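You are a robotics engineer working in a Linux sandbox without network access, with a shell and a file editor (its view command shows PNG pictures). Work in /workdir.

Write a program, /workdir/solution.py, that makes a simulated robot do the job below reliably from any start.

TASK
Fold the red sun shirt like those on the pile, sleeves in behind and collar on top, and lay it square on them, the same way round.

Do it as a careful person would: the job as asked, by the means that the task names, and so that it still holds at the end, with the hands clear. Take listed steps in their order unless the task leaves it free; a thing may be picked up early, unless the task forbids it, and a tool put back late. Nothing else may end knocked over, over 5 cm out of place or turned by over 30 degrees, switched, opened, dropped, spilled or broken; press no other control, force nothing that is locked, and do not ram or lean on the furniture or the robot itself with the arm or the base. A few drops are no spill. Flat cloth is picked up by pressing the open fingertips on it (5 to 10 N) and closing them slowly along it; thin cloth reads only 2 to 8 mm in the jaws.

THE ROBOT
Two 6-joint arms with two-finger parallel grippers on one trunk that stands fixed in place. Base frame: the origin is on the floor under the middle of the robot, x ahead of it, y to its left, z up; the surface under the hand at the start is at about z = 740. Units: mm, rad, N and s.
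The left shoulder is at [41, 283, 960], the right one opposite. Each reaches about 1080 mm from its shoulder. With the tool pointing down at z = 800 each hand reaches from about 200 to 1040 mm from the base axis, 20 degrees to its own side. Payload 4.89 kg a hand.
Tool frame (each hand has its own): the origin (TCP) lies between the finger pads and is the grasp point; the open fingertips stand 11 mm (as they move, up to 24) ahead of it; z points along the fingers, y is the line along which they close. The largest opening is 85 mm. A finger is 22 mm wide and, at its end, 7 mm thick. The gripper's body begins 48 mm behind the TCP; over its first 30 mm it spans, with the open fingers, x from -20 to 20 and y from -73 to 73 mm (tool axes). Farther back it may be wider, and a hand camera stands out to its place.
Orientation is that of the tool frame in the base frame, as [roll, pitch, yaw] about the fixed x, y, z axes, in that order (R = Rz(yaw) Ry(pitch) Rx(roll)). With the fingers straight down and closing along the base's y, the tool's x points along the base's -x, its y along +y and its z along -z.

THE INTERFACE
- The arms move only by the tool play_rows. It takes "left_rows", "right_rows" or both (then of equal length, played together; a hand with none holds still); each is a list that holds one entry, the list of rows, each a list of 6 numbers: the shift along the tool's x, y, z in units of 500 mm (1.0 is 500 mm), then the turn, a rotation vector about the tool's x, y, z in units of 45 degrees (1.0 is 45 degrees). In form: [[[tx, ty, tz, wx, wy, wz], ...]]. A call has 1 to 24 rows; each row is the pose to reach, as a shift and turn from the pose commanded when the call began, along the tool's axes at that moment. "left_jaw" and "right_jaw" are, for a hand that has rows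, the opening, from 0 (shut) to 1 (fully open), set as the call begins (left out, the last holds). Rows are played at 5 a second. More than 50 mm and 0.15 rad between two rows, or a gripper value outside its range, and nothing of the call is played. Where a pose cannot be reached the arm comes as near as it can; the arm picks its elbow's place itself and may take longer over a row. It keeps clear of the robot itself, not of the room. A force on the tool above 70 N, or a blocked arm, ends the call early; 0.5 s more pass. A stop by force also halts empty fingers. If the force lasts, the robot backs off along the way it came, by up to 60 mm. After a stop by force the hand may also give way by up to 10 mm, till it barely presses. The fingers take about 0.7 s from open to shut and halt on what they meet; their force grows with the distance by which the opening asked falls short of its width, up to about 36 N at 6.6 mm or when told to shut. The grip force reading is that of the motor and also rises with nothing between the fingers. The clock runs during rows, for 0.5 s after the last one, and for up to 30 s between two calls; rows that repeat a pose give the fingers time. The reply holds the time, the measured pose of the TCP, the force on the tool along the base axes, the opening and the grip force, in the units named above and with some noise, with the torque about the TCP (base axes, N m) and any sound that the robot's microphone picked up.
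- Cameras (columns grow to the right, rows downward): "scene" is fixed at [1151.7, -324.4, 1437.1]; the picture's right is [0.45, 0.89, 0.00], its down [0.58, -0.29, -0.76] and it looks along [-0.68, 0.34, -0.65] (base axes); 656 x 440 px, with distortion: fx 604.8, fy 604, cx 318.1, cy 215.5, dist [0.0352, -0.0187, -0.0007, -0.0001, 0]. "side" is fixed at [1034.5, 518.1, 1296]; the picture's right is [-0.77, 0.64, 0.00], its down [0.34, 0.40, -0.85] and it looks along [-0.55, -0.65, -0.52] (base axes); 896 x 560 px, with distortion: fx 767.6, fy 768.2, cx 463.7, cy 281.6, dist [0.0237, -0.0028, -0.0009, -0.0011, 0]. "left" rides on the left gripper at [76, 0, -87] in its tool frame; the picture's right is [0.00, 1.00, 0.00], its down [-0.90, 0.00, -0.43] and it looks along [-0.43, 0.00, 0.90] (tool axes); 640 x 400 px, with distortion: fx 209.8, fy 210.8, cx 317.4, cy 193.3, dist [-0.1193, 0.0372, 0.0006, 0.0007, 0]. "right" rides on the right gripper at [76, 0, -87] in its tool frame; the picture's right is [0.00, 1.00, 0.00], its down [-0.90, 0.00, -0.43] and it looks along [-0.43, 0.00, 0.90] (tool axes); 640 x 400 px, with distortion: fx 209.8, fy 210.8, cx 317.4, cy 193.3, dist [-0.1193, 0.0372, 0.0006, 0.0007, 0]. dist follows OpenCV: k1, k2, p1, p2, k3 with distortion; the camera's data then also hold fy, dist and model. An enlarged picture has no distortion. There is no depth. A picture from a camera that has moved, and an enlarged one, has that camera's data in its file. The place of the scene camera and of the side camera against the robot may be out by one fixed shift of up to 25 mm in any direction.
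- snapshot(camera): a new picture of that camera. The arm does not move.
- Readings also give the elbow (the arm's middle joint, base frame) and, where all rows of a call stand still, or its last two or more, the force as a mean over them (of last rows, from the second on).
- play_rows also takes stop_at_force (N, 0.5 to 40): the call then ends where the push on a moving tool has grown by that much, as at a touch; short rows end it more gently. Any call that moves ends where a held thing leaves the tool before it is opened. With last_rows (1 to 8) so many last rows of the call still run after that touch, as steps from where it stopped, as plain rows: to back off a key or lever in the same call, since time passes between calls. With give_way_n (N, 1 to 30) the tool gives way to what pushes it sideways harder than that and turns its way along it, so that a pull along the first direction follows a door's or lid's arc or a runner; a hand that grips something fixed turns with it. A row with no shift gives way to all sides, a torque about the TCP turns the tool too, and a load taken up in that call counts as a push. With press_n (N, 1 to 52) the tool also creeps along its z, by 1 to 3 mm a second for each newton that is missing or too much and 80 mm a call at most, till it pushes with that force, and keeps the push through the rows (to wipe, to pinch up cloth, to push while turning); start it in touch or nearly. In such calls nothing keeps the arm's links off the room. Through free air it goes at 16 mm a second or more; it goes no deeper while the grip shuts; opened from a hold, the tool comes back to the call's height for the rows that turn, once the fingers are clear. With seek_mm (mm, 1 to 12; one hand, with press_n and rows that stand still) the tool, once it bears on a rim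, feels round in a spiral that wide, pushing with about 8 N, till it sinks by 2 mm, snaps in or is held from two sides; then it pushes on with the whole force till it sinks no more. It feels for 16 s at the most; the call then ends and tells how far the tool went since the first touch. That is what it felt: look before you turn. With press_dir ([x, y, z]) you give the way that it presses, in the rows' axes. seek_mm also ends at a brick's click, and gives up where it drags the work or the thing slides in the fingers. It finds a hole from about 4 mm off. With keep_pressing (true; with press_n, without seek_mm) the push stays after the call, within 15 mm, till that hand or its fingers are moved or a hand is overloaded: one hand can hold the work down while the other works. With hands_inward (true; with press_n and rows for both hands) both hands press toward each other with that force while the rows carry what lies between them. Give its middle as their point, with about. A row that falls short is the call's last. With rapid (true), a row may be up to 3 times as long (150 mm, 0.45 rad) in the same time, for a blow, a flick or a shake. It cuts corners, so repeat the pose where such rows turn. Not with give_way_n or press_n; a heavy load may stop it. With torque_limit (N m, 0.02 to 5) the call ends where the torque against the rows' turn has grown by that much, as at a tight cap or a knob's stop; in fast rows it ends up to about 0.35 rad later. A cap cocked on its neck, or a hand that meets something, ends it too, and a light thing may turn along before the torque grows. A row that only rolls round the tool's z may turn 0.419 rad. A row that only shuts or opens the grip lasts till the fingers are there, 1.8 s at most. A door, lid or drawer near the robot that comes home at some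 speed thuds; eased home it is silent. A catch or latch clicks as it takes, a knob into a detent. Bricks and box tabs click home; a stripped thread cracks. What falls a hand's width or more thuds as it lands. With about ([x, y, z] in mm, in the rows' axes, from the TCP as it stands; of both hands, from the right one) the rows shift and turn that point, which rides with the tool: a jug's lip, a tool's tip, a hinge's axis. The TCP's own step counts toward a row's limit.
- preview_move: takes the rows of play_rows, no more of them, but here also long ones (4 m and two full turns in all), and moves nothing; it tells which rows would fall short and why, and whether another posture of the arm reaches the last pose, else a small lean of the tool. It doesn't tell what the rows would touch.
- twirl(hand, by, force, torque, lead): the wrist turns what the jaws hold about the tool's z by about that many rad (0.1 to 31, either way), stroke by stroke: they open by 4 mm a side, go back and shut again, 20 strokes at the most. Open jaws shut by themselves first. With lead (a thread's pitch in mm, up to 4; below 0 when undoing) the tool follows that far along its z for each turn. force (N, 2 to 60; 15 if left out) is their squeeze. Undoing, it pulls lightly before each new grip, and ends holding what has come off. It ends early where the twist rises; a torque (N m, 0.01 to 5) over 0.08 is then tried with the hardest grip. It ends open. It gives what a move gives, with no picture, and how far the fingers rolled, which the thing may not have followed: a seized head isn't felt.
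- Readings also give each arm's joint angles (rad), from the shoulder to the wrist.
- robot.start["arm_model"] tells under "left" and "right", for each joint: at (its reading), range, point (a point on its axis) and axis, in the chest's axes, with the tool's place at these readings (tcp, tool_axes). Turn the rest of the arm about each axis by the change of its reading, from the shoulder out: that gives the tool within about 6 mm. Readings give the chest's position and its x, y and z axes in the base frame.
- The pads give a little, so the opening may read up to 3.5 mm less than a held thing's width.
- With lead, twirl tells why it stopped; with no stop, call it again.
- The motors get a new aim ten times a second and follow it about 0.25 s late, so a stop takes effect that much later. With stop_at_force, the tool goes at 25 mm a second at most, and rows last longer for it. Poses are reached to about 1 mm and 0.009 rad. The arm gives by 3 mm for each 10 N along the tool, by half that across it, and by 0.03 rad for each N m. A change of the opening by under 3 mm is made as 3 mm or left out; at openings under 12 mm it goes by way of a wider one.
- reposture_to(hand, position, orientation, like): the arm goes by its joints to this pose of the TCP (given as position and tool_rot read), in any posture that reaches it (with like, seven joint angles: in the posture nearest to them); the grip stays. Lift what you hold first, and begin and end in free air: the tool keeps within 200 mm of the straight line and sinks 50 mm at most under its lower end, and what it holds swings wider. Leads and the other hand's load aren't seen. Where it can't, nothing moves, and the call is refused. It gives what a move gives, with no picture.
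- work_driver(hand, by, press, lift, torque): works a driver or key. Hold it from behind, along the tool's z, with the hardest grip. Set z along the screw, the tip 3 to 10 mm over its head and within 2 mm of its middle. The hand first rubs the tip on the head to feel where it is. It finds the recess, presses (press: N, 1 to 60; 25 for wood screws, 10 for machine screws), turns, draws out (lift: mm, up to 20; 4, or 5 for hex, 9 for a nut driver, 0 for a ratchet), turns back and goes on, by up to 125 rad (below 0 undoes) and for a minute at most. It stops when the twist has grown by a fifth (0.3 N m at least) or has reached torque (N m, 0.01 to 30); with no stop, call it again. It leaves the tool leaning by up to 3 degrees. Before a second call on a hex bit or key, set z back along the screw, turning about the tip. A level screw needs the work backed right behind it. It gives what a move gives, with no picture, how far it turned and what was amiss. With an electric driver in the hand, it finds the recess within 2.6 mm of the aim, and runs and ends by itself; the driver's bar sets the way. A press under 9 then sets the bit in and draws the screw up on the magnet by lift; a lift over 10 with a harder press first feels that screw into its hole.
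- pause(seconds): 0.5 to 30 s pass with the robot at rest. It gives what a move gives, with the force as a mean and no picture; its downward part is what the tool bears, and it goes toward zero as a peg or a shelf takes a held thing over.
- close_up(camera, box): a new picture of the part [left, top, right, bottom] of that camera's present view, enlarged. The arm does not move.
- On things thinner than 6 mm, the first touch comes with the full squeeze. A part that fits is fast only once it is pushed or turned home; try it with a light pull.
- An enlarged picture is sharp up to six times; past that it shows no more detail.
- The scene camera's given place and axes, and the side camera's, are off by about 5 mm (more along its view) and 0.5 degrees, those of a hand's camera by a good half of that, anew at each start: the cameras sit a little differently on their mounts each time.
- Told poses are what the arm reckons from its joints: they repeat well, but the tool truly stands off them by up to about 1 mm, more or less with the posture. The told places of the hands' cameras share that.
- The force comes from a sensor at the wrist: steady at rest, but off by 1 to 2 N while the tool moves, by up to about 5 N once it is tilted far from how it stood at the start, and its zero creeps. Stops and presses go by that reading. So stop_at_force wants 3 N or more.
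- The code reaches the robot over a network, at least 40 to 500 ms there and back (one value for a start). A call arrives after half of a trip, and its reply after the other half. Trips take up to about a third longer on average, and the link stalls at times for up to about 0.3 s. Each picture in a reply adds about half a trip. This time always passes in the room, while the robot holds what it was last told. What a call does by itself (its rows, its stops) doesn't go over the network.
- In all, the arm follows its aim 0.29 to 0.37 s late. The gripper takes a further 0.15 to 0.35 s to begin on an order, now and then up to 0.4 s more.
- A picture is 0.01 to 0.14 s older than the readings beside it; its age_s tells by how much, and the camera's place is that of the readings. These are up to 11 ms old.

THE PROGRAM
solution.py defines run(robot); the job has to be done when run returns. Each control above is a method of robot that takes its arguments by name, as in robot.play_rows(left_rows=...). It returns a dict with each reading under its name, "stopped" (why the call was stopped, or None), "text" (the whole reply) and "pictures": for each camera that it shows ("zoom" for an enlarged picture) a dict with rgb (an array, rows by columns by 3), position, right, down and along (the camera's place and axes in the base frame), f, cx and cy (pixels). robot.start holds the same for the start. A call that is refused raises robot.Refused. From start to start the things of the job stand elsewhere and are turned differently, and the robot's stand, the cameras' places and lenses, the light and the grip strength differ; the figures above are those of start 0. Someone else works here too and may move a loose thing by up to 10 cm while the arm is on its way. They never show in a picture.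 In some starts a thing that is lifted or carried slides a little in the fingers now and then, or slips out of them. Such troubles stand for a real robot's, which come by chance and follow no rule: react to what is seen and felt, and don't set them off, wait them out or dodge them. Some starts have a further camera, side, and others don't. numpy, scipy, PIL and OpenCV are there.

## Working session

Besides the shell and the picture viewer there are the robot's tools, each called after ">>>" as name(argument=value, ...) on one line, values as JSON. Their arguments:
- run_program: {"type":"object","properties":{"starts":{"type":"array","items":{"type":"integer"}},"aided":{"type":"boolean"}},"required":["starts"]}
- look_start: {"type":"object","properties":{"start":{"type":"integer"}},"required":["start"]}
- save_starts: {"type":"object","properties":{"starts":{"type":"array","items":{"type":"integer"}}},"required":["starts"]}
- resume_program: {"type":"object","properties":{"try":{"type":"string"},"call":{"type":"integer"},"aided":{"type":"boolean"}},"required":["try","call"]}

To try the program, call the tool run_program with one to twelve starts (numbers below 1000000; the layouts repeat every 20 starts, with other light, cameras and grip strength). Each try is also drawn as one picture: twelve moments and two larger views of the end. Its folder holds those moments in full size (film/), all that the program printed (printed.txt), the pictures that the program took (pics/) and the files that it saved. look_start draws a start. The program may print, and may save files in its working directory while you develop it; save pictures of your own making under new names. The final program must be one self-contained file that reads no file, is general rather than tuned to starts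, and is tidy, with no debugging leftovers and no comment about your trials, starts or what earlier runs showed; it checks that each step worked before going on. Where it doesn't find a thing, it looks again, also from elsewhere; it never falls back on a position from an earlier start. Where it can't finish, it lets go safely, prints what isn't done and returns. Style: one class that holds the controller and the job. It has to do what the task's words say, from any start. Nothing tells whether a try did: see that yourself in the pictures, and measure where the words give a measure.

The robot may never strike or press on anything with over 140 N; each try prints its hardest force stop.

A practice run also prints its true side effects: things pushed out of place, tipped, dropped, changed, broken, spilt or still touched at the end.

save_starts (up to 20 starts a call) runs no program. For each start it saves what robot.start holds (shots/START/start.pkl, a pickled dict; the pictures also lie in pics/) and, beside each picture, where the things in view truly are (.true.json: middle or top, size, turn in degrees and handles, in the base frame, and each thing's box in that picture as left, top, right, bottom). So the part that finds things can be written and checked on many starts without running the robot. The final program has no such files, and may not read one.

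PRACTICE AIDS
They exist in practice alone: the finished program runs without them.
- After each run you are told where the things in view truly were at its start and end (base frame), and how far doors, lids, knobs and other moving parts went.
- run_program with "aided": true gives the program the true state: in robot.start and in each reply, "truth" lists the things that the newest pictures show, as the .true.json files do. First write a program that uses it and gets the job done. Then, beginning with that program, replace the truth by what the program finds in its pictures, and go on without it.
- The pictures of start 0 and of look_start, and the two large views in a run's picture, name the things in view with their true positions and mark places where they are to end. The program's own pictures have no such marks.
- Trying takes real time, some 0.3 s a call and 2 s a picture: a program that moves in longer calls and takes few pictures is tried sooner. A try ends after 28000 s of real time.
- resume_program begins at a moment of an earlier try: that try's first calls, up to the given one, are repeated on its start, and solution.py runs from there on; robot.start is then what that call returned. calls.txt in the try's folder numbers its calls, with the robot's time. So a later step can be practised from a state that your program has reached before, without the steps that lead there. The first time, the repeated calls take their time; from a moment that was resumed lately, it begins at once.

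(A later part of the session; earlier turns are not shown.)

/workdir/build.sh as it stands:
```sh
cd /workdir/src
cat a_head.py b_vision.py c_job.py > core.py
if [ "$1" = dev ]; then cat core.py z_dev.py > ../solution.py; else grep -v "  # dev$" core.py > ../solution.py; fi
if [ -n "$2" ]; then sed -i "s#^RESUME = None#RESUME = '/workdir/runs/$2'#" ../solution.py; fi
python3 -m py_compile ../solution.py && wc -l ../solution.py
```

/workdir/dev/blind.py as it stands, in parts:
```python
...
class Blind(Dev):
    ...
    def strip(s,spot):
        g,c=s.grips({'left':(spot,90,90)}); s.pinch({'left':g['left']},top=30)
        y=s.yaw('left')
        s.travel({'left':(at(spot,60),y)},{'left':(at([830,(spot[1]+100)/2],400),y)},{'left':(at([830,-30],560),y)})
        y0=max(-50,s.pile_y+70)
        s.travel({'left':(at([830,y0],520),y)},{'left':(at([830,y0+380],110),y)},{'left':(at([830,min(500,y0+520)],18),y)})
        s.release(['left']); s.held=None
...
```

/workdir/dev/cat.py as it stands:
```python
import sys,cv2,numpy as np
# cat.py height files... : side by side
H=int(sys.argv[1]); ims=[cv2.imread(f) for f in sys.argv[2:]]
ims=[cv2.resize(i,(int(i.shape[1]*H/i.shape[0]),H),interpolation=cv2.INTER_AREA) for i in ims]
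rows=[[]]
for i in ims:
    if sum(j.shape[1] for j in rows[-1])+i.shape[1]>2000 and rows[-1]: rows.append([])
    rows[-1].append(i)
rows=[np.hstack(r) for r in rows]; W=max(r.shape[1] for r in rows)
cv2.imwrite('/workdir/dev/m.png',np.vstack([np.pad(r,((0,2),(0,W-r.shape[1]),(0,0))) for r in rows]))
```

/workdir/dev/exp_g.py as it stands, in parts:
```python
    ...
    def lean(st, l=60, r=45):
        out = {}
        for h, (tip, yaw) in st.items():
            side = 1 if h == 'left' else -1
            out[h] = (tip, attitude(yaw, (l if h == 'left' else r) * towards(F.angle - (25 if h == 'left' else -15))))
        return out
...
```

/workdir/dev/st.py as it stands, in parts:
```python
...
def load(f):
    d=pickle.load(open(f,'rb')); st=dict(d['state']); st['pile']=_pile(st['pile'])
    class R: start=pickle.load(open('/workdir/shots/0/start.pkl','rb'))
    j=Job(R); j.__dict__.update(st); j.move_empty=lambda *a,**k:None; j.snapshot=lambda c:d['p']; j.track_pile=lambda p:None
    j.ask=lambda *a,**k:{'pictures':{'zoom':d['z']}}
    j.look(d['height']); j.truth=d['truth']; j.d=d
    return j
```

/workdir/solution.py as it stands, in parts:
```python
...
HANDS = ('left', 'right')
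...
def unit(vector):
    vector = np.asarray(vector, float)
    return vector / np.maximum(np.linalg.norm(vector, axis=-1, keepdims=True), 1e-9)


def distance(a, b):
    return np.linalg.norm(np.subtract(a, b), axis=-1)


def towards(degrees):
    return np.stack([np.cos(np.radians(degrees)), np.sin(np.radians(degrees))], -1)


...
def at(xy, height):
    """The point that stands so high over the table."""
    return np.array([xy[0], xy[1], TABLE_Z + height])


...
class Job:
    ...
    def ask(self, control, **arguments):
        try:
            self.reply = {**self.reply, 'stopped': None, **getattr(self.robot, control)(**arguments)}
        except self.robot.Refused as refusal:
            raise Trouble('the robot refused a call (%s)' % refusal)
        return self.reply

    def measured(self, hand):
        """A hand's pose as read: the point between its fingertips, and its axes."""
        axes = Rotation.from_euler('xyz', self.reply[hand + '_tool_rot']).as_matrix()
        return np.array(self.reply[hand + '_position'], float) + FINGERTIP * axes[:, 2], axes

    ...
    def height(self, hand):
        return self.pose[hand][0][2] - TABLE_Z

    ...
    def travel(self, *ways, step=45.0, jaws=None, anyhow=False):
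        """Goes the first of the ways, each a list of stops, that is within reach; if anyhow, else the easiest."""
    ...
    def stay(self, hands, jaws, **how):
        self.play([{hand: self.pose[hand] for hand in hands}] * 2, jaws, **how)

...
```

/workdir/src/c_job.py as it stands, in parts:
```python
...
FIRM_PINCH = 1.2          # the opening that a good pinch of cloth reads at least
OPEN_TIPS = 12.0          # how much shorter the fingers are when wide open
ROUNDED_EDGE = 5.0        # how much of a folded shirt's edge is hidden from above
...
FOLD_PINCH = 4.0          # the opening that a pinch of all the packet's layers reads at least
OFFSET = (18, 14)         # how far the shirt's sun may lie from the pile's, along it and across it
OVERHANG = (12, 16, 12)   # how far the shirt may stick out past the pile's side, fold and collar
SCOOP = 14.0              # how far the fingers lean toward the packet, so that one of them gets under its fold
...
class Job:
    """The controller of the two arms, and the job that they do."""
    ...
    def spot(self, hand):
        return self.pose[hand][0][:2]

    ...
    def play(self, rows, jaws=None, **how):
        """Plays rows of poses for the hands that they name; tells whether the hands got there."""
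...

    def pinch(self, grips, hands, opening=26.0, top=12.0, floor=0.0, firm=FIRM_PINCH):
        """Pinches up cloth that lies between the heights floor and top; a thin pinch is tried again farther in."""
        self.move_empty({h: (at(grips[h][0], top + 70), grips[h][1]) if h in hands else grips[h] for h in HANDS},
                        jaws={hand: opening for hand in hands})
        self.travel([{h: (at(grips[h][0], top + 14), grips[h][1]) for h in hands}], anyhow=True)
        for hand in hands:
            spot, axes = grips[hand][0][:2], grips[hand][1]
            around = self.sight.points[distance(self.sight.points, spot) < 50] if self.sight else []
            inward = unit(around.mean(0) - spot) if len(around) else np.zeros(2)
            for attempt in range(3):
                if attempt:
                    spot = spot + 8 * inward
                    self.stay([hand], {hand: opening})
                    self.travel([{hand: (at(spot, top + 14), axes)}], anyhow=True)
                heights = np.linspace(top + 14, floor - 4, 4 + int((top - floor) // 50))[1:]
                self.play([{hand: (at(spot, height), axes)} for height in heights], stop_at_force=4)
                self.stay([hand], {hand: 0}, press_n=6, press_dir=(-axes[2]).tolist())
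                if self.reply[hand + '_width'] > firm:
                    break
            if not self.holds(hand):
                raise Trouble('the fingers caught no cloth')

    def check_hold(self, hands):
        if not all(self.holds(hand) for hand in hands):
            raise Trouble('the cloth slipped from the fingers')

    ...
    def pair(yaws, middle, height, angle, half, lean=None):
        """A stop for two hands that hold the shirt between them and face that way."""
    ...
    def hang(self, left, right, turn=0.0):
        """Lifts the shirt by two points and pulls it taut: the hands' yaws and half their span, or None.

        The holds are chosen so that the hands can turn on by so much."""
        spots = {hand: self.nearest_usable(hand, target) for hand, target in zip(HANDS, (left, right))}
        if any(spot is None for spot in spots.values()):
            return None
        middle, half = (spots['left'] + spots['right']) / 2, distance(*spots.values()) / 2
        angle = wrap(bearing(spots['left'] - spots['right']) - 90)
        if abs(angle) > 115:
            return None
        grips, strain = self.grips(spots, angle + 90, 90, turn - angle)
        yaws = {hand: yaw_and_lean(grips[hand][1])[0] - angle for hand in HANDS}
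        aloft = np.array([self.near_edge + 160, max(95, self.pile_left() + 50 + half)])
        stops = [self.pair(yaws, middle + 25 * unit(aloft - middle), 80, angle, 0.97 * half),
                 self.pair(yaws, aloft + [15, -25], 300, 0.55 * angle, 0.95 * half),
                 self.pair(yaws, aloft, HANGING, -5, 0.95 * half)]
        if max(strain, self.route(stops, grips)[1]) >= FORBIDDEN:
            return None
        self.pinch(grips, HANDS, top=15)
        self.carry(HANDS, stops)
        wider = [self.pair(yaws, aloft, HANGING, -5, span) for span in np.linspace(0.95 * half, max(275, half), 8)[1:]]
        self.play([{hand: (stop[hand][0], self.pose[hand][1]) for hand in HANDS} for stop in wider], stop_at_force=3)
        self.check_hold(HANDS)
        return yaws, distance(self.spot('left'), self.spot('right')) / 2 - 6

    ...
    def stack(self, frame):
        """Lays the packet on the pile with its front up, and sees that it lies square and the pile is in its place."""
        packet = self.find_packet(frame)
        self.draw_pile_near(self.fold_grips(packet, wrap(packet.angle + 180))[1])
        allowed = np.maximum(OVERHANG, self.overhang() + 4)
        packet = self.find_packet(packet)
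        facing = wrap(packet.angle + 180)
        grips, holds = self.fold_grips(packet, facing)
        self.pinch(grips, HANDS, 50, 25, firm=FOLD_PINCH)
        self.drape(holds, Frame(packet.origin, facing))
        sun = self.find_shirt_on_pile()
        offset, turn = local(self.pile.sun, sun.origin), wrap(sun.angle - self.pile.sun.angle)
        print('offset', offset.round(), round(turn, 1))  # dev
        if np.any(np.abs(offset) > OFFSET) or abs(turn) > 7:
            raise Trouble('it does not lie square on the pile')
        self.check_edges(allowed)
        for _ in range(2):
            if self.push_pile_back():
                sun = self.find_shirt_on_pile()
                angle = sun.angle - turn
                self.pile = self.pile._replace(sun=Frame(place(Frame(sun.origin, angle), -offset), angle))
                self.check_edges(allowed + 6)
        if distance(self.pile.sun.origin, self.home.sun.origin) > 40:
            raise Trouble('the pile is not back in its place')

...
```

View /workdir/dev/m.png

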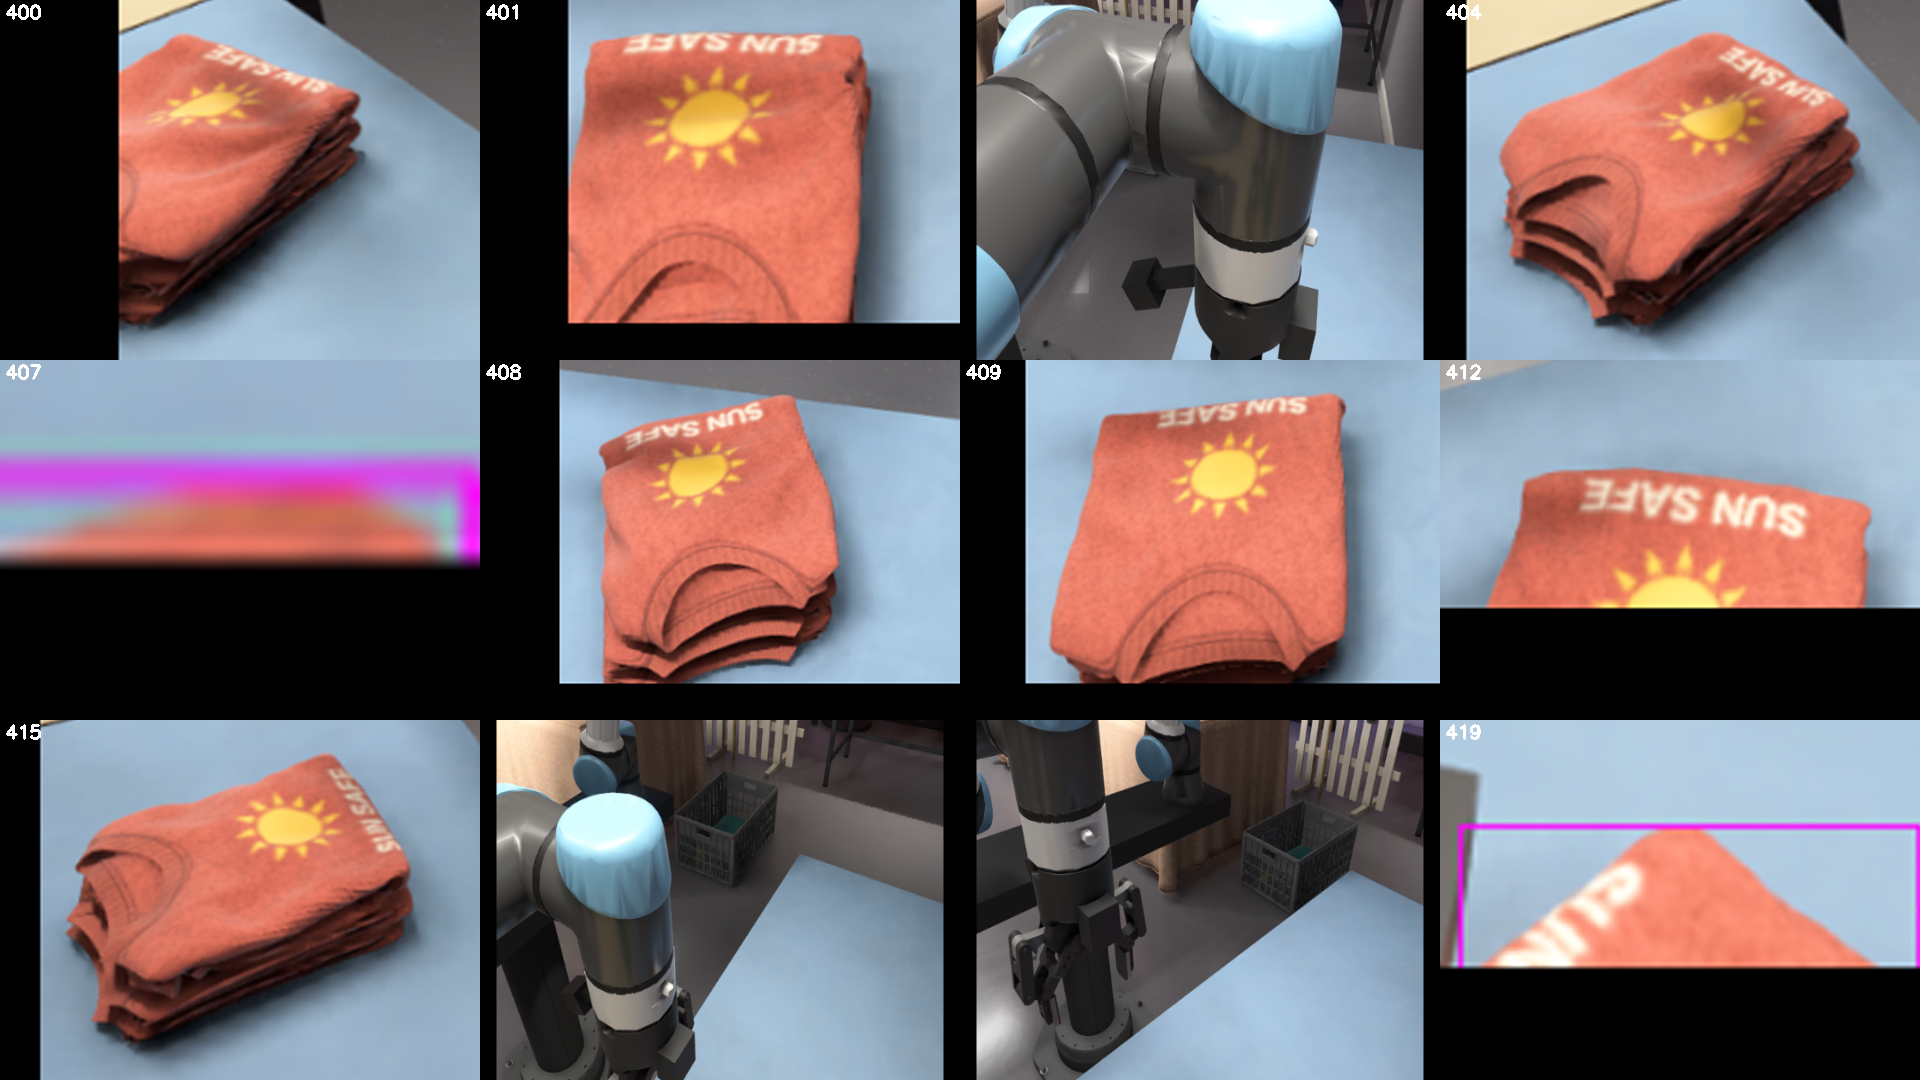

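```bash
cd /workdir && python3 dev/cat.py 240 $(ls runs/045_start400/pics/*zoom.png | sort -V)
```

```text
(no output)
```

View /workdir/dev/m.png

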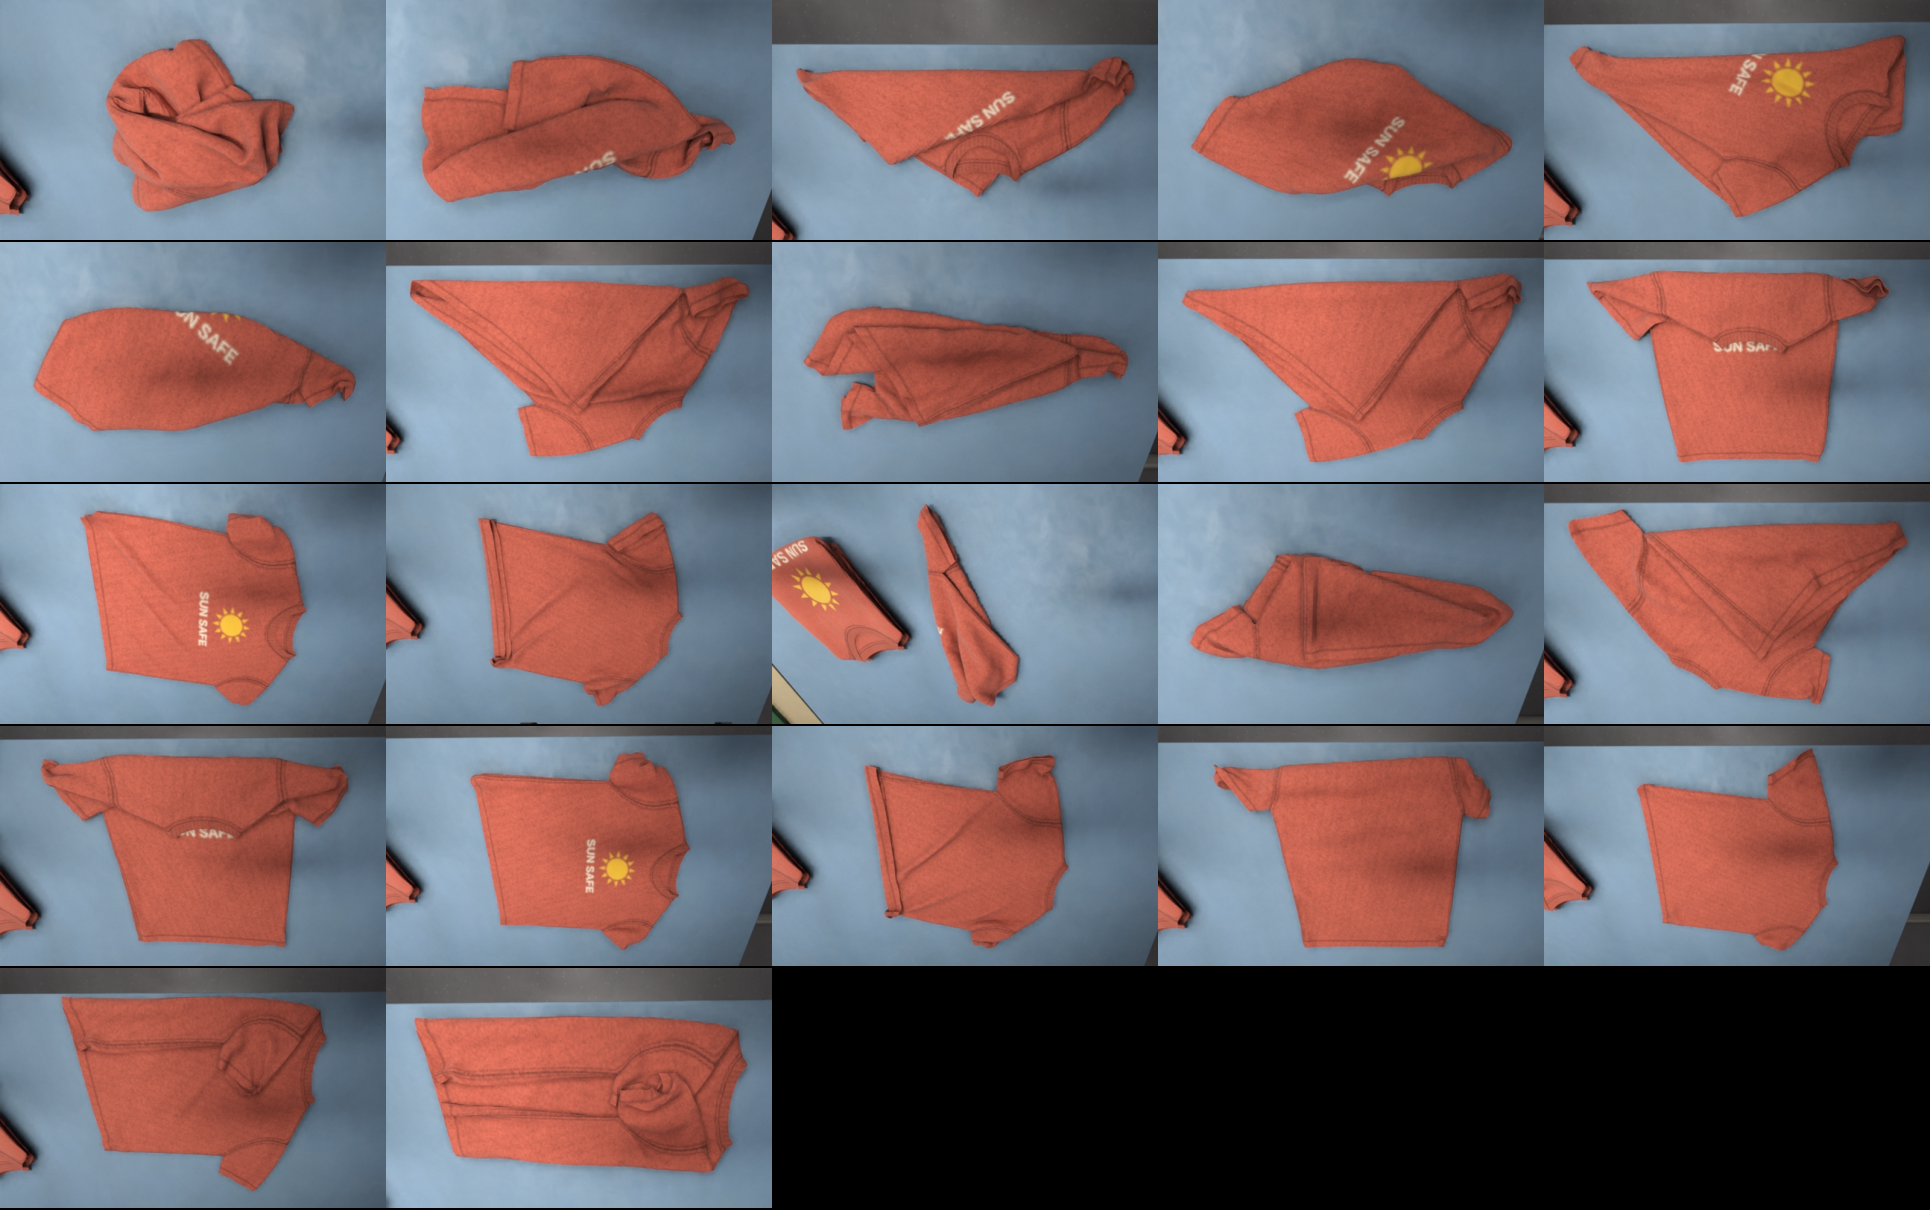

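```bash
cd /workdir && python3 - <<'E'
p='/workdir/src/c_job.py'
s=open(p).read()
old=s[s.index("        wider = [self.pair("):s.index("        self.check_hold(HANDS)\n        return yaws")]
new='''        # Only one hand draws away, so that the stop comes before the pull grows hard.
        tip, axes = self.pose['left']
        pulls = np.linspace(0, 2 * max(275, half) - 1.9 * half, 13)[1:]
        self.play([{'left': (tip + [*(pull * towards(95)), 0], axes)} for pull in pulls], stop_at_force=3)
'''
s=s.replace(old,new)
s=s.replace('''OFFSET = (18, 14)         # how far the shirt's sun may lie from the pile's, along it and across it
''','''SUN_AHEAD = 4.0           # how far the shirt's sun lies ahead of the pile's when their edges match
OFFSET = (17, 14)         # how far the shirt's sun may lie from there, along the pile and across it
''')
s=s.replace("if np.any(np.abs(offset) > OFFSET)","if np.any(np.abs(offset - (SUN_AHEAD, 0)) > OFFSET)")
open(p,'w').write(s)
E
diff src_045/c_job.py src/c_job.py; bash build.sh; cp solution.py final_048.py
cat >> solution.py <<'E'


def run(robot):
    import pickle
    robot.start.setdefault('arm_model', pickle.load(open('/workdir/shots/15/start.pkl', 'rb'))['arm_model'])
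    j = Job(robot)
    half = distance(j.spot('left'), j.spot('right')) / 1.9
    print('before', half, j.pose['left'][0], j.pose['right'][0], j.reply['left_width'], j.reply['right_width'])
    tip, axes = j.pose['left']
    pulls = np.linspace(0, 2 * max(275, half) - 1.9 * half, 13)[1:]
    j.play([{'left': (tip + [*(pull * towards(95)), 0], axes)} for pull in pulls], stop_at_force=3)
    print(j.reply['text'][:1200])
E
ls shots | head -30 | tr '\n' ' '
```

```text
15c15,16
< OFFSET = (18, 14)         # how far the shirt's sun may lie from the pile's, along it and across it
---
> SUN_AHEAD = 4.0           # how far the shirt's sun lies ahead of the pile's when their edges match
> OFFSET = (17, 14)         # how far the shirt's sun may lie from there, along the pile and across it
473,474c474,477
<         wider = [self.pair(yaws, aloft, HANGING, -5, span) for span in np.linspace(0.95 * half, max(275, half), 8)[1:]]
<         self.play([{hand: (stop[hand][0], self.pose[hand][1]) for hand in HANDS} for stop in wider], stop_at_force=3)
---
>         # Only one hand draws away, so that the stop comes before the pull grows hard.
>         tip, axes = self.pose['left']
>         pulls = np.linspace(0, 2 * max(275, half) - 1.9 * half, 13)[1:]
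>         self.play([{'left': (tip + [*(pull * towards(95)), 0], axes)} for pull in pulls], stop_at_force=3)
800c803
<         if np.any(np.abs(offset) > OFFSET) or abs(turn) > 7:
---
>         if np.any(np.abs(offset - (SUN_AHEAD, 0)) > OFFSET) or abs(turn) > 7:
1283 ../solution.py
0 1 10 100 101 102 103 104 105 106 107 108 109 11 110 111 112 113 114 115 116 117 118 119 12 13 14 15 16 17 
```

>>> resume_program(try="045_start415", call=47)

```text
start 415: the program ran to its end; ended at 103 s after 1 calls; force stops 0; side effects: shirt is still touched; picture: runs/048_start415/film.png
truly, at the start (base frame, mm): red sun shirt middle [822.0, 9.0, 766.0], its own corners (two of the hem, then the upper outer ends) [[840.0, 1.0, 741.0], [806.0, 60.0, 741.0], [784.0, 96.0, 745.0], [888.0, -64.0, 741.0]], the middle of its top edge [822.0, 124.0, 741.0], 24% lying open; folded sun shirt middle [874.0, -269.0, 771.0], turned -86.0 degrees; folded sun shirt middle [887.0, -274.0, 750.0], turned -89.0 degrees
truly, at the end (base frame, mm): red sun shirt middle [798.0, 493.0, 923.0], its own corners (two of the hem, then the upper outer ends) [[840.0, 521.0, 863.0], [835.0, 565.0, 742.0], [843.0, 416.0, 741.0], [802.0, 421.0, 1192.0]], the middle of its top edge [826.0, 505.0, 959.0], 14% lying open
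before 225.96994813378976 [ 808.53242573  323.76332111 1194.96519974] [ 775.05467633 -104.27238689 1192.13471483] 2.0 1.1
time: 103.1
left_position: [796.9, 421.1, 1217.5]
left_tool_rot: [-3.129, 0.18, 3.056]
left_ft_force: [0.3, 0.6, -0.6]
left_ft_torque: [-0.02, 0.01, -0.01]
left_width: 2.0
left_grasp_force: 5.7
left_joint angles: [-0.206, 0.504, 0.0, 0.791, 1.463, 1.508, -0.286]
left_elbow: [261.9, 455.0, 1331.9]
right_position: [771.5, -106.2, 1215.1]
right_tool_rot: [3.056, 0.148, 3.044]
right_ft_force: [-0.1, 0.3, -0.2]
right_ft_torque: [-0.02, -0.03, -0.02]
right_width: 0.0
right_grasp_force: 0.1
right_joint angles: [0.232, 0.658, 0.0, 0.546, 1.372, 1.538, 0.326]
right_elbow: [310.9, -354.1, 1296.1]
left joints allow a turn about the tool's z of: [2.618, -3.316]
chest position: [-0.0, 0.0, 959.9]
chest axes: [[1.0, 0.0, 0.0], [0.0, 1.0, -0.0001], [0.0, 0.0001, 1.0]]
stopped in row 10 (right hand): the held thing left the tool; the commanded pose is now the measured one
```

```bash
cd /workdir && cp final_048.py solution.py && cat >> solution.py <<'E'


def run(robot):
    import pickle
    robot.start.setdefault('arm_model', pickle.load(open('/workdir/shots/15/start.pkl', 'rb'))['arm_model'])
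    j = Job(robot)
    tip, axes = j.pose['left']
    def show(p):
        r = j.reply
        print(p, 'span %.1f' % distance(j.measured('left')[0], j.measured('right')[0]), r['left_ft_force'], r['right_ft_force'], r['left_width'], r['right_width'], r['left_grasp_force'], r['right_grasp_force'], r['stopped'])
    show(0)
    for pull in [30, 50, 60, 66, 72, 76, 80, 84, 88, 92, 96, 100, 104]:
        j.play([{'left': (tip + [*(pull * towards(95)), 0], axes)}] * 3)
        show(pull)
        if j.reply['stopped']: break
E
```

```text
(no output)
```

>>> resume_program(try="045_start415", call=47)

```text
start 415: the program ran to its end; ended at 110 s after 8 calls; force stops 0; side effects: shirt is still touched; picture: runs/049_start415/film.png
truly, at the start (base frame, mm): red sun shirt middle [822.0, 9.0, 766.0], its own corners (two of the hem, then the upper outer ends) [[840.0, 1.0, 741.0], [806.0, 60.0, 741.0], [784.0, 96.0, 745.0], [888.0, -64.0, 741.0]], the middle of its top edge [822.0, 124.0, 741.0], 24% lying open; folded sun shirt middle [874.0, -269.0, 771.0], turned -86.0 degrees; folded sun shirt middle [887.0, -274.0, 750.0], turned -89.0 degrees
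truly, at the end (base frame, mm): red sun shirt middle [799.0, 482.0, 924.0], its own corners (two of the hem, then the upper outer ends) [[840.0, 556.0, 878.0], [828.0, 551.0, 742.0], [850.0, 420.0, 746.0], [802.0, 408.0, 1192.0]], the middle of its top edge [822.0, 505.0, 964.0], 13% lying open
0 span 429.4 [0.2, -0.3, -0.1] [-0.1, 0.2, -0.7] 2.0 1.1 5.7 4.2 None
30 span 458.8 [0.2, 0.0, -0.1] [-0.3, 0.4, -0.5] 2.0 1.1 5.3 4.2 None
50 span 478.2 [0.0, -0.6, 0.0] [0.1, 1.1, -0.5] 2.4 1.1 5.6 4.1 None
60 span 487.8 [0.2, -1.2, -0.2] [0.1, 1.2, -0.5] 2.4 1.1 5.3 4.1 None
66 span 494.4 [-0.2, -1.2, -0.2] [0.2, 1.6, -0.6] 2.4 1.1 5.9 4.2 None
72 span 500.5 [0.2, -1.7, -0.6] [0.3, 1.7, -0.7] 2.4 1.5 5.8 4.2 None
76 span 503.9 [0.4, -1.7, -0.4] [0.2, 2.1, -0.6] 2.4 1.5 6.2 4.3 None
80 span 508.4 [0.1, -2.1, 0.1] [0.2, 2.3, -0.6] 2.9 1.5 6.6 4.4 None
84 span 512.9 [0.2, 0.4, -0.2] [0.1, 0.3, -0.1] 2.0 0.0 5.6 0.0 stopped in row 3 (right hand): the held thing left the tool; the commanded pose is now the measured one
```

```bash
cd /workdir && cp final_048.py solution.py && cat >> solution.py <<'E'


def run(robot):
    import pickle
    robot.start.setdefault('arm_model', pickle.load(open('/workdir/shots/15/start.pkl', 'rb'))['arm_model'])
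    j = Job(robot)
    tip, axes = j.pose['left']
    def show(p):
        r = j.reply
        print(p, r['time'], 'span %.1f' % distance(j.measured('left')[0], j.measured('right')[0]), r['left_ft_force'], r['right_ft_force'], r['left_width'], r['right_width'], r['left_grasp_force'], r['right_grasp_force'], r['stopped'])
    show(0)
    j.stay(HANDS, {h: 0 for h in HANDS}); show('shut')
    j.stay(HANDS, None); show('wait')
    j.play([{h: j.pose[h] for h in HANDS}], {h: 0 for h in HANDS}); show('shut1')
    j.stay(HANDS, None); show('wait')
    for pull in [60, 72, 80, 88, 96, 104, 112]:
        j.play([{'left': (tip + [*(pull * towards(95)), 0], axes)}] * 3) if pull > 60 else j.play([{'left': (tip + [*(p * towards(95)), 0], axes)} for p in (30, 60)])
        show(pull)
        if j.reply['stopped']: break
E
```

```text
(no output)
```

>>> resume_program(try="045_start415", call=47)

```text
start 415: the program ran to its end; ended at 108 s after 8 calls; force stops 0; side effects: shirt is still touched; picture: runs/050_start415/film.png
truly, at the start (base frame, mm): red sun shirt middle [822.0, 9.0, 766.0], its own corners (two of the hem, then the upper outer ends) [[840.0, 1.0, 741.0], [806.0, 60.0, 741.0], [784.0, 96.0, 745.0], [888.0, -64.0, 741.0]], the middle of its top edge [822.0, 124.0, 741.0], 24% lying open; folded sun shirt middle [874.0, -269.0, 771.0], turned -86.0 degrees; folded sun shirt middle [887.0, -274.0, 750.0], turned -89.0 degrees
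truly, at the end (base frame, mm): red sun shirt middle [796.0, 460.0, 919.0], its own corners (two of the hem, then the upper outer ends) [[841.0, 559.0, 875.0], [804.0, 513.0, 746.0], [817.0, 324.0, 746.0], [802.0, 412.0, 1191.0]], the middle of its top edge [849.0, 452.0, 946.0], 15% lying open
0 98.6 span 429.4 [0.2, -0.3, -0.1] [-0.1, 0.2, -0.7] 2.0 1.1 5.7 4.2 None
shut 99.8 span 429.0 [-0.1, 0.1, 0.1] [0.1, 0.2, -0.3] 2.0 1.1 5.7 4.2 None
wait 101.0 span 429.0 [0.0, 0.4, -0.1] [-0.1, 0.4, -0.5] 2.0 1.1 5.2 4.1 None
shut1 102.0 span 429.0 [-0.1, 0.3, 0.0] [0.1, 0.6, -0.4] 2.0 1.1 5.3 3.8 None
wait 103.2 span 429.0 [-0.1, 0.4, -0.1] [-0.2, 0.3, -0.2] 2.0 1.1 5.5 4.0 None
60 104.4 span 487.5 [0.1, -0.9, -0.3] [0.0, 1.0, -0.4] 2.4 1.1 5.7 4.2 None
72 105.8 span 499.3 [-0.1, -1.3, -0.5] [0.1, 1.4, -0.3] 2.4 1.1 6.3 4.3 None
80 107.2 span 508.3 [0.4, -2.0, -0.3] [0.3, 2.1, -0.3] 2.9 1.5 6.5 3.9 None
88 108.2 span 517.8 [-0.4, 0.2, -0.5] [0.0, 0.1, -0.4] 2.0 0.0 5.7 0.1 stopped in row 3 (right hand): the held thing left the tool; the commanded pose is now the measured one
```

```bash
cd /workdir && cp final_045.py solution.py && sed -n 1,40p runs/044_start318/log.txt | cut -c1-200; python3 - <<'E'
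import glob,re,numpy as np
rows=[]
for f in sorted(glob.glob('/workdir/runs/04[14]_*/log.txt')+glob.glob('/workdir/runs/03[56]_*/log.txt')):
    t0=0; ctx=''
    for l in open(f):
        if l.startswith('  >'): ctx=l.split()[1]
        m=re.search(r" t ([\d.]+) ",l)
        if m and l.startswith('    play'):
            t=float(m.group(1))
            if "'press_n': 6" in l:
                w=float(re.search(r' w([\d.]+)',l).group(1)); rows.append((ctx,t-t0,w,int(re.search(r'lean(\d+)',l).group(1))))
            t0=t
        if 'TROUBLE' in l: print(f[14:26],l.strip()[:150])
for c in sorted({r[0] for r in rows}):
    a=np.array([r[1:] for r in rows if r[0]==c]); long=a[:,0]>5
    print(c,len(a),'long',long.sum(),'w long',np.percentile(a[long,1],[0,10,50,90,100]) if long.any() else '', 'w short',np.percentile(a[~long,1],[0,10,50,90,100]), 'lean',np.median(a[long,2]) if long.any() else '',np.median(a[~long,2]))
E
```

```text
    play 1 8  t 3.2 L [800, 201, 431] yaw0 lean8 e1 w85.0 R [759, -330, 250] yaw0 lean0 e1 w85.0  real 1
  > measure_pile [[807, -320]]
    play 4 4  t 5.4 R [852, -375, 270] yaw0 lean0 e0 w85.0  real 1
    play 6 4  t 7.2 R [851, -265, 269] yaw0 lean0 e1 w85.0  real 1
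STACK ([808, -319], np.float64(-17.9), 35.0) call 7
  > feel_height [[808, -319], 35.0]
    play 8 6  t 9.7 R [807, -318, 67] yaw0 lean0 e1 w12.5  real 1
    play 9 8 {'stop_at_force': 3} t 11.8 R [807, -318, 42] yaw0 lean0 e42 w12.5  real 1
    play 10 2  t 12.9 R [808, -319, 103] yaw0 lean0 e0 w12.5  real 1
    play 11 2  t 14.9 R [808, -319, 103] yaw0 lean0 e1 w85.0  real 1
  < feel_height 42.1
  < measure_pile [[[808, -319], -17.9], 42.1, 35.0, 94.2, 228.5]
    play 12 4  t 16.4 L [800, 201, 431] yaw-0 lean8 e1 w85.0 R [760, -330, 250] yaw-0 lean0 e0 w85.0  real 1
LOOK 1 call 14 t 16.4 None / flat -3.75 [799, 137] 65 sleeves [('0.06', [800, 126]), ('0.04', [729, 35])] 
  > lay_by_one [[910, -82]]
    play 15 10  t 21.1 L [917, -81, 100] yaw-10 lean25 e1 w26.5 R [760, -330, 251] yaw-0 lean0 e1 w85.0  real 2
    play 16 2  t 22.4 L [918, -81, 45] yaw-10 lean25 e2 w26.5  real 2
    play 17 3 {'stop_at_force': 4} t 25.0 L [918, -83, 8] yaw-10 lean25 e12 w26.5  real 10
    play 18 2 {'press_n': 6} t 27.1 L [918, -83, 8] yaw-10 lean25 e0 w2.7  real 12
    play 19 24  t 32.8 L [829, 140, 313] yaw-10 lean7 e2 w2.7  real 41
    play 20 11  t 36.6 L [829, 470, 18] yaw-10 lean0 e1 w2.7  real 30
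    play 21 2  t 38.4 L [829, 469, 17] yaw-10 lean0 e2 w35.5  real 12
    play 22 2  t 39.5 L [829, 469, 87] yaw-10 lean0 e1 w35.5  real 8
    play 23 10  t 42.3 L [801, 200, 430] yaw0 lean8 e1 w85.0 R [760, -330, 251] yaw-0 lean0 e1 w85.0  real 5
LOOK 2 call 25 t 42.3 strip / flat -2.71 [774, 460] 113 sleeves [('0.06', [801, 65]), ('0.01', [810, 441])] 
  > lay_by_two [[[830, 470], [797, 59]]]
  > hang [[830, 470], [797, 59]]
    play 26 10  t 47.0 L [830, 470, 86] yaw-5 lean0 e1 w25.7 R [797, 58, 87] yaw5 lean0 e2 w25.7  real 3
    play 27 2  t 49.0 L [830, 470, 30] yaw-5 lean0 e1 w25.7 R [797, 59, 28] yaw5 lean0 e1 w25.7  real 4
    play 28 3 {'stop_at_force': 4} t 51.2 L [831, 470, 3] yaw-5 lean0 e7 w25.7  real 9
    play 29 2 {'press_n': 6} t 54.8 L [831, 470, 3] yaw-5 lean0 e1 w3.1  real 21
    play 30 3 {'stop_at_force': 4} t 56.8 R [797, 59, 5] yaw5 lean0 e9 w25.7  real 14
    play 31 2 {'press_n': 6} t 59.0 R [797, 59, 5] yaw5 lean0 e1 w2.7  real 15
    play 32 14  t 63.4 L [811, 290, 454] yaw-5 lean10 e2 w3.1 R [774, -101, 451] yaw5 lean10 e4 w2.7  real 29
    play 33 7 {'stop_at_force': 3} t 66.4 L [814, 335, 454] yaw-5 lean10 e34 w3.1 R [771, -146, 455] yaw5 lean10 e34 w2.7  real 18
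  < hang ['..', 235.4]
    play 34 24  t 72.1 L [757, 336, 48] yaw-2 lean43 e2 w3.1 R [743, -134, 47] yaw8 lean43 e1 w2.7  real 42
    play 35 3  t 73.5 L [676, 339, 15] yaw-0 lean40 e1 w3.1 R [676, -131, 14] yaw10 lean40 e1 w2.7  real 11
    play 36 2  t 75.2 L [676, 339, 15] yaw-0 lean40 e1 w36.3 R [676, -131, 14] yaw10 lean40 e1 w35.5  real 11
    play 37 3  t 76.6 L [676, 339, 84] yaw-0 lean20 e0 w36.3 R [676, -131, 83] yaw10 lean20 e1 w35.5  real 8
035_start10/ TROUBLE cloth sticks out over the pile
035_start10/ TROUBLE it does not lie square on the pile
035_start10/ TROUBLE it does not lie square on the pile
035_start13/ TROUBLE it does not lie square on the pile
035_start13/ TROUBLE cloth sticks out over the pile
035_start13/ TROUBLE cloth sticks out over the pile
035_start18/ TROUBLE the cloth slipped from the fingers
035_start18/ TROUBLE a move ended early (it fell short)
035_start18/ TROUBLE a move ended early (it fell short)
035_start5/l TROUBLE cloth sticks out over the pile
035_start5/l TROUBLE cloth sticks out over the pile
035_start5/l TROUBLE cloth sticks out over the pile
035_start7/l TROUBLE cloth sticks out over the pile
035_start7/l TROUBLE the cloth slipped from the fingers
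035_start7/l TROUBLE the cloth slipped from the fingers
036_start10/ TROUBLE cloth sticks out over the pile
036_start10/ TROUBLE cloth sticks out over the pile
036_start14/ TROUBLE the packet is not the shape of the pile
036_start14/ TROUBLE it does not lie square on the pile
036_start14/ TROUBLE it does not lie square on the pile
036_start7/l TROUBLE it does not lie square on the pile
036_start7/l TROUBLE it does not lie square on the pile
041_start201 TROUBLE the fingers caught no cloth
041_start202 TROUBLE it does not lie square on the pile
041_start211 TROUBLE a side did not fold in straight
044_start318 TROUBLE the cloth slipped from the fingers
044_start319 TROUBLE it does not lie square on the pile
clear_pile 6 long 2 w long [4.3  4.37 4.65 4.93 5.  ] w short [4.1  4.22 4.7  5.32 5.5 ] lean 0.0 0.0
find_packet 18 long 0 w long  w short [0.   1.66 5.55 6.33 7.3 ] lean  20.0
hang 391 long 83 w long [2.   2.54 3.7  5.2  8.2 ] w short [0.  1.7 2.4 3.2 4.1] lean 5.0 5.0
lay_by_one 69 long 20 w long [1.9  2.09 3.85 5.5  6.8 ] w short [0.  1.2 2.2 3.  3.7] lean 0.0 25.0
stack 64 long 1 w long [8.7 8.7 8.7 8.7 8.7] w short [ 1.5   5.36  7.6   8.68 10.8 ] lean 29.0 21.0
turn_over 251 long 50 w long [2.   2.77 4.1  6.43 7.9 ] w short [1.5 2.  2.9 4.  6.5] lean 0.0 0.0
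```

```bash
cd /workdir && cp final_045.py solution.py && cat >> solution.py <<'E'


def run(robot):
    import pickle
    robot.start.setdefault('arm_model', pickle.load(open('/workdir/shots/15/start.pkl', 'rb'))['arm_model'])
    j = Job(robot)
    def show(p):
        r = j.reply
        print(p, r['time'], j.measured('left')[0].round(), r['left_ft_force'], r['left_width'], r['left_grasp_force'], r['stopped'])
    show('after close')
    print(robot.start['text'][-500:])
    j.stay(['left'], None); show('wait')
    tip, axes = j.pose['left']
    for h in (3, 10, 40):
        j.play([{'left': (tip + [0, 0, h], axes)}] * 2); show(h)
    j.stay(['left'], {'left': 0}); show('shut')
    j.ask('pause', seconds=3); show('pause')
E
```

```text
(no output)
```

>>> resume_program(try="045_start415", call=44)

```text
start 415: the program ran to its end; ended at 96 s after 6 calls; force stops 0; side effects: shirt is still touched; picture: runs/051_start415/film.png
truly, at the start (base frame, mm): red sun shirt middle [822.0, 9.0, 766.0], its own corners (two of the hem, then the upper outer ends) [[840.0, 1.0, 741.0], [806.0, 60.0, 741.0], [784.0, 96.0, 745.0], [888.0, -64.0, 741.0]], the middle of its top edge [822.0, 124.0, 741.0], 24% lying open; folded sun shirt middle [874.0, -269.0, 771.0], turned -86.0 degrees; folded sun shirt middle [887.0, -274.0, 750.0], turned -89.0 degrees
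truly, at the end (base frame, mm): red sun shirt middle [750.0, 176.0, 746.0], its own corners (two of the hem, then the upper outer ends) [[779.0, 139.0, 748.0], [662.0, -90.0, 742.0], [962.0, 56.0, 744.0], [675.0, 416.0, 781.0]], the middle of its top edge [876.0, 304.0, 742.0], 74% lying open; folded sun shirt middle [874.0, -269.0, 771.0], turned -86.0 degrees; folded sun shirt middle [887.0, -274.0, 750.0], turned -89.0 degrees
after close 86.6 [676. 417. 744.] [-0.6, 0.0, 5.6] 2.4 5.7 None
_position: [944.0, 56.7, 789.0]
right_tool_rot: [3.136, 0.52, -2.499]
right_ft_force: [0.7, -0.2, 0.3]
right_mean force: [0.69, -0.2, 0.17]
right_ft_torque: [0.01, 0.09, 0.03]
right_width: 26.0
right_grasp_force: 0.1
right_joint angles: [0.321, 1.325, 0.0, 0.538, 2.358, 1.408, -0.281]
right_elbow: [449.0, -283.1, 1063.1]
left joints allow a turn about the tool's z of: [3.491, -2.618]
chest position: [-0.1, -0.1, 959.9]
chest axes: [[1.0, 0.0, 0.0001], [0.0, 1.0, 0.0001], [-0.0001, -0.0001, 1.0]]
wait 87.8 [676. 417. 744.] [-0.6, -0.1, 5.5] 2.4 5.8 None
3 89.0 [676. 417. 744.] [0.1, -0.1, 1.6] 2.4 5.4 None
10 90.2 [676. 417. 754.] [0.3, 0.2, -0.2] 2.0 5.3 None
40 91.3 [676. 416. 784.] [0.2, 0.1, -0.5] 2.0 5.5 None
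shut 92.5 [676. 416. 783.] [0.5, -0.1, -0.6] 2.0 5.3 None
pause 96.2 [676. 416. 783.] [0.5, 0.2, -0.6] 2.0 5.4 None
```

```bash
cd /workdir && cp final_045.py solution.py && cat >> solution.py <<'E'


def run(robot):
    import pickle
    robot.start.setdefault('arm_model', pickle.load(open('/workdir/shots/15/start.pkl', 'rb'))['arm_model'])
    j = Job(robot)
    hand = 'left'
    tip, axes = j.pose[hand]
    spot = tip[:2]
    inward = unit(np.array([760, 300]) - spot)
    for k in range(14):
        spot = spot + (8 if k < 4 else 16) * inward
        j.stay([hand], {hand: 26})
        j.travel([{hand: (at(spot, 29), axes)}], anyhow=True)
        j.play([{hand: (at(spot, height), axes)} for height in np.linspace(29, -4, 4)[1:]], stop_at_force=4)
        t = j.reply['time']
        j.stay([hand], {hand: 0}, press_n=6, press_dir=(-axes[2]).tolist())
        print(k, '%.1f s' % (j.reply['time'] - t), j.reply[hand + '_width'], j.reply[hand + '_grasp_force'], j.reply[hand + '_ft_force'], round(j.height(hand)))
E
```

```text
(no output)
```

>>> resume_program(try="045_start415", call=44)

```text
start 415: the program ran to its end; ended at 211 s after 56 calls; force stops 0; side effects: shirt is still touched; picture: runs/052_start415/film.png
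truly, at the start (base frame, mm): red sun shirt middle [822.0, 9.0, 766.0], its own corners (two of the hem, then the upper outer ends) [[840.0, 1.0, 741.0], [806.0, 60.0, 741.0], [784.0, 96.0, 745.0], [888.0, -64.0, 741.0]], the middle of its top edge [822.0, 124.0, 741.0], 24% lying open; folded sun shirt middle [874.0, -269.0, 771.0], turned -86.0 degrees; folded sun shirt middle [887.0, -274.0, 750.0], turned -89.0 degrees
truly, at the end (base frame, mm): red sun shirt middle [745.0, 205.0, 745.0], its own corners (two of the hem, then the upper outer ends) [[770.0, 176.0, 746.0], [683.0, -68.0, 742.0], [958.0, 116.0, 745.0], [668.0, 430.0, 755.0]], the middle of its top edge [860.0, 336.0, 753.0], 70% lying open; folded sun shirt middle [874.0, -269.0, 771.0], turned -86.0 degrees; folded sun shirt middle [887.0, -274.0, 750.0], turned -89.0 degrees
0 1.8 s 2.0 22.7 [-0.3, -0.4, 5.5] 4
1 6.0 s 2.4 4.4 [0.4, -0.6, 5.4] 4
2 2.6 s 2.0 16.0 [-1.1, -0.2, 7.1] 4
3 2.5 s 2.0 22.9 [-0.7, -0.2, 5.4] 4
4 6.0 s 4.0 2.6 [-0.5, 0.0, 4.7] 3
5 2.4 s 4.0 19.8 [-0.7, 0.6, 5.1] 4
6 2.4 s 4.4 22.9 [-0.1, 0.3, 5.2] 4
7 2.5 s 3.5 22.6 [-0.8, -0.2, 4.9] 4
8 2.8 s 4.4 22.8 [0.9, -0.6, 6.7] 4
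9 6.0 s 3.5 8.0 [-0.9, 0.3, 6.3] 4
10 6.0 s 3.3 7.9 [-0.4, 0.4, 6.7] 3
11 6.0 s 3.5 6.0 [-1.1, -0.5, 6.8] 4
12 1.8 s 2.9 22.9 [-0.3, 0.5, 6.1] 4
13 2.4 s 3.5 18.3 [0.6, -0.3, 6.2] 4
```

```bash
cd /workdir && cp src_045/c_job.py src/c_job.py && python3 - <<'E'
p='/workdir/src/c_job.py'
s=open(p).read()
def sub(a,b):
    global s
    assert s.count(a)==1,a
    s=s.replace(a,b)
sub('''OFFSET = (18, 14)         # how far the shirt's sun may lie from the pile's, along it and across it
''','''SUN_AHEAD = 4.0           # how far the shirt's sun lies ahead of the pile's when their edges match
OFFSET = (17, 14)         # how far the shirt's sun may lie from there, along the pile and across it
''')
sub("if np.any(np.abs(offset) > OFFSET)","if np.any(np.abs(offset - (SUN_AHEAD, 0)) > OFFSET)")
sub('''OPEN_TIPS = 12.0 ''','''FIRM_SQUEEZE = 10.0       # the grip force, in N, that it takes to hold cloth which is pulled taut
OPEN_TIPS = 12.0 ''')
sub('''firm=FIRM_PINCH):
        """Pinches up cloth that lies between the heights floor and top; a thin pinch is tried again farther in."""
''','''firm=FIRM_PINCH, squeeze=0.0):
        """Pinches up cloth that lies between the heights floor and top.

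        A pinch that is thinner than firm is made again farther in, one that is weaker than squeeze on the spot."""
''')
sub('''                    spot = spot + 8 * inward
                    self.stay(''','''                    self.stay(''')
sub('''                if self.reply[hand + '_width'] > firm:
                    break
''','''                if self.reply[hand + '_width'] <= firm:
                    spot = spot + 8 * inward
                elif abs(self.reply[hand + '_grasp_force']) >= squeeze:
                    break
''')
sub("self.pinch(grips, HANDS, top=15)","self.pinch(grips, HANDS, top=15, squeeze=FIRM_SQUEEZE)")
open(p,'w').write(s)
E
diff src_045/c_job.py src/c_job.py; bash build.sh; cp solution.py final_053.py; rm final_048.py; cp -r src src_053; awk 'length>120{print FNR": "length}' solution.py
```

```text
9a10
> FIRM_SQUEEZE = 10.0       # the grip force, in N, that it takes to hold cloth which is pulled taut
15c16,17
< OFFSET = (18, 14)         # how far the shirt's sun may lie from the pile's, along it and across it
---
> SUN_AHEAD = 4.0           # how far the shirt's sun lies ahead of the pile's when their edges match
> OFFSET = (17, 14)         # how far the shirt's sun may lie from there, along the pile and across it
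227,228c229,232
<     def pinch(self, grips, hands, opening=26.0, top=12.0, floor=0.0, firm=FIRM_PINCH):
<         """Pinches up cloth that lies between the heights floor and top; a thin pinch is tried again farther in."""
---
>     def pinch(self, grips, hands, opening=26.0, top=12.0, floor=0.0, firm=FIRM_PINCH, squeeze=0.0):
>         """Pinches up cloth that lies between the heights floor and top.
> 
>         A pinch that is thinner than firm is made again farther in, one that is weaker than squeeze on the spot."""
238d241
<                     spot = spot + 8 * inward
244c247,249
<                 if self.reply[hand + '_width'] > firm:
---
>                 if self.reply[hand + '_width'] <= firm:
>                     spot = spot + 8 * inward
>                 elif abs(self.reply[hand + '_grasp_force']) >= squeeze:
471c476
<         self.pinch(grips, HANDS, top=15)
---
>         self.pinch(grips, HANDS, top=15, squeeze=FIRM_SQUEEZE)
800c805
<         if np.any(np.abs(offset) > OFFSET) or abs(turn) > 7:
---
>         if np.any(np.abs(offset - (SUN_AHEAD, 0)) > OFFSET) or abs(turn) > 7:
1285 ../solution.py
```

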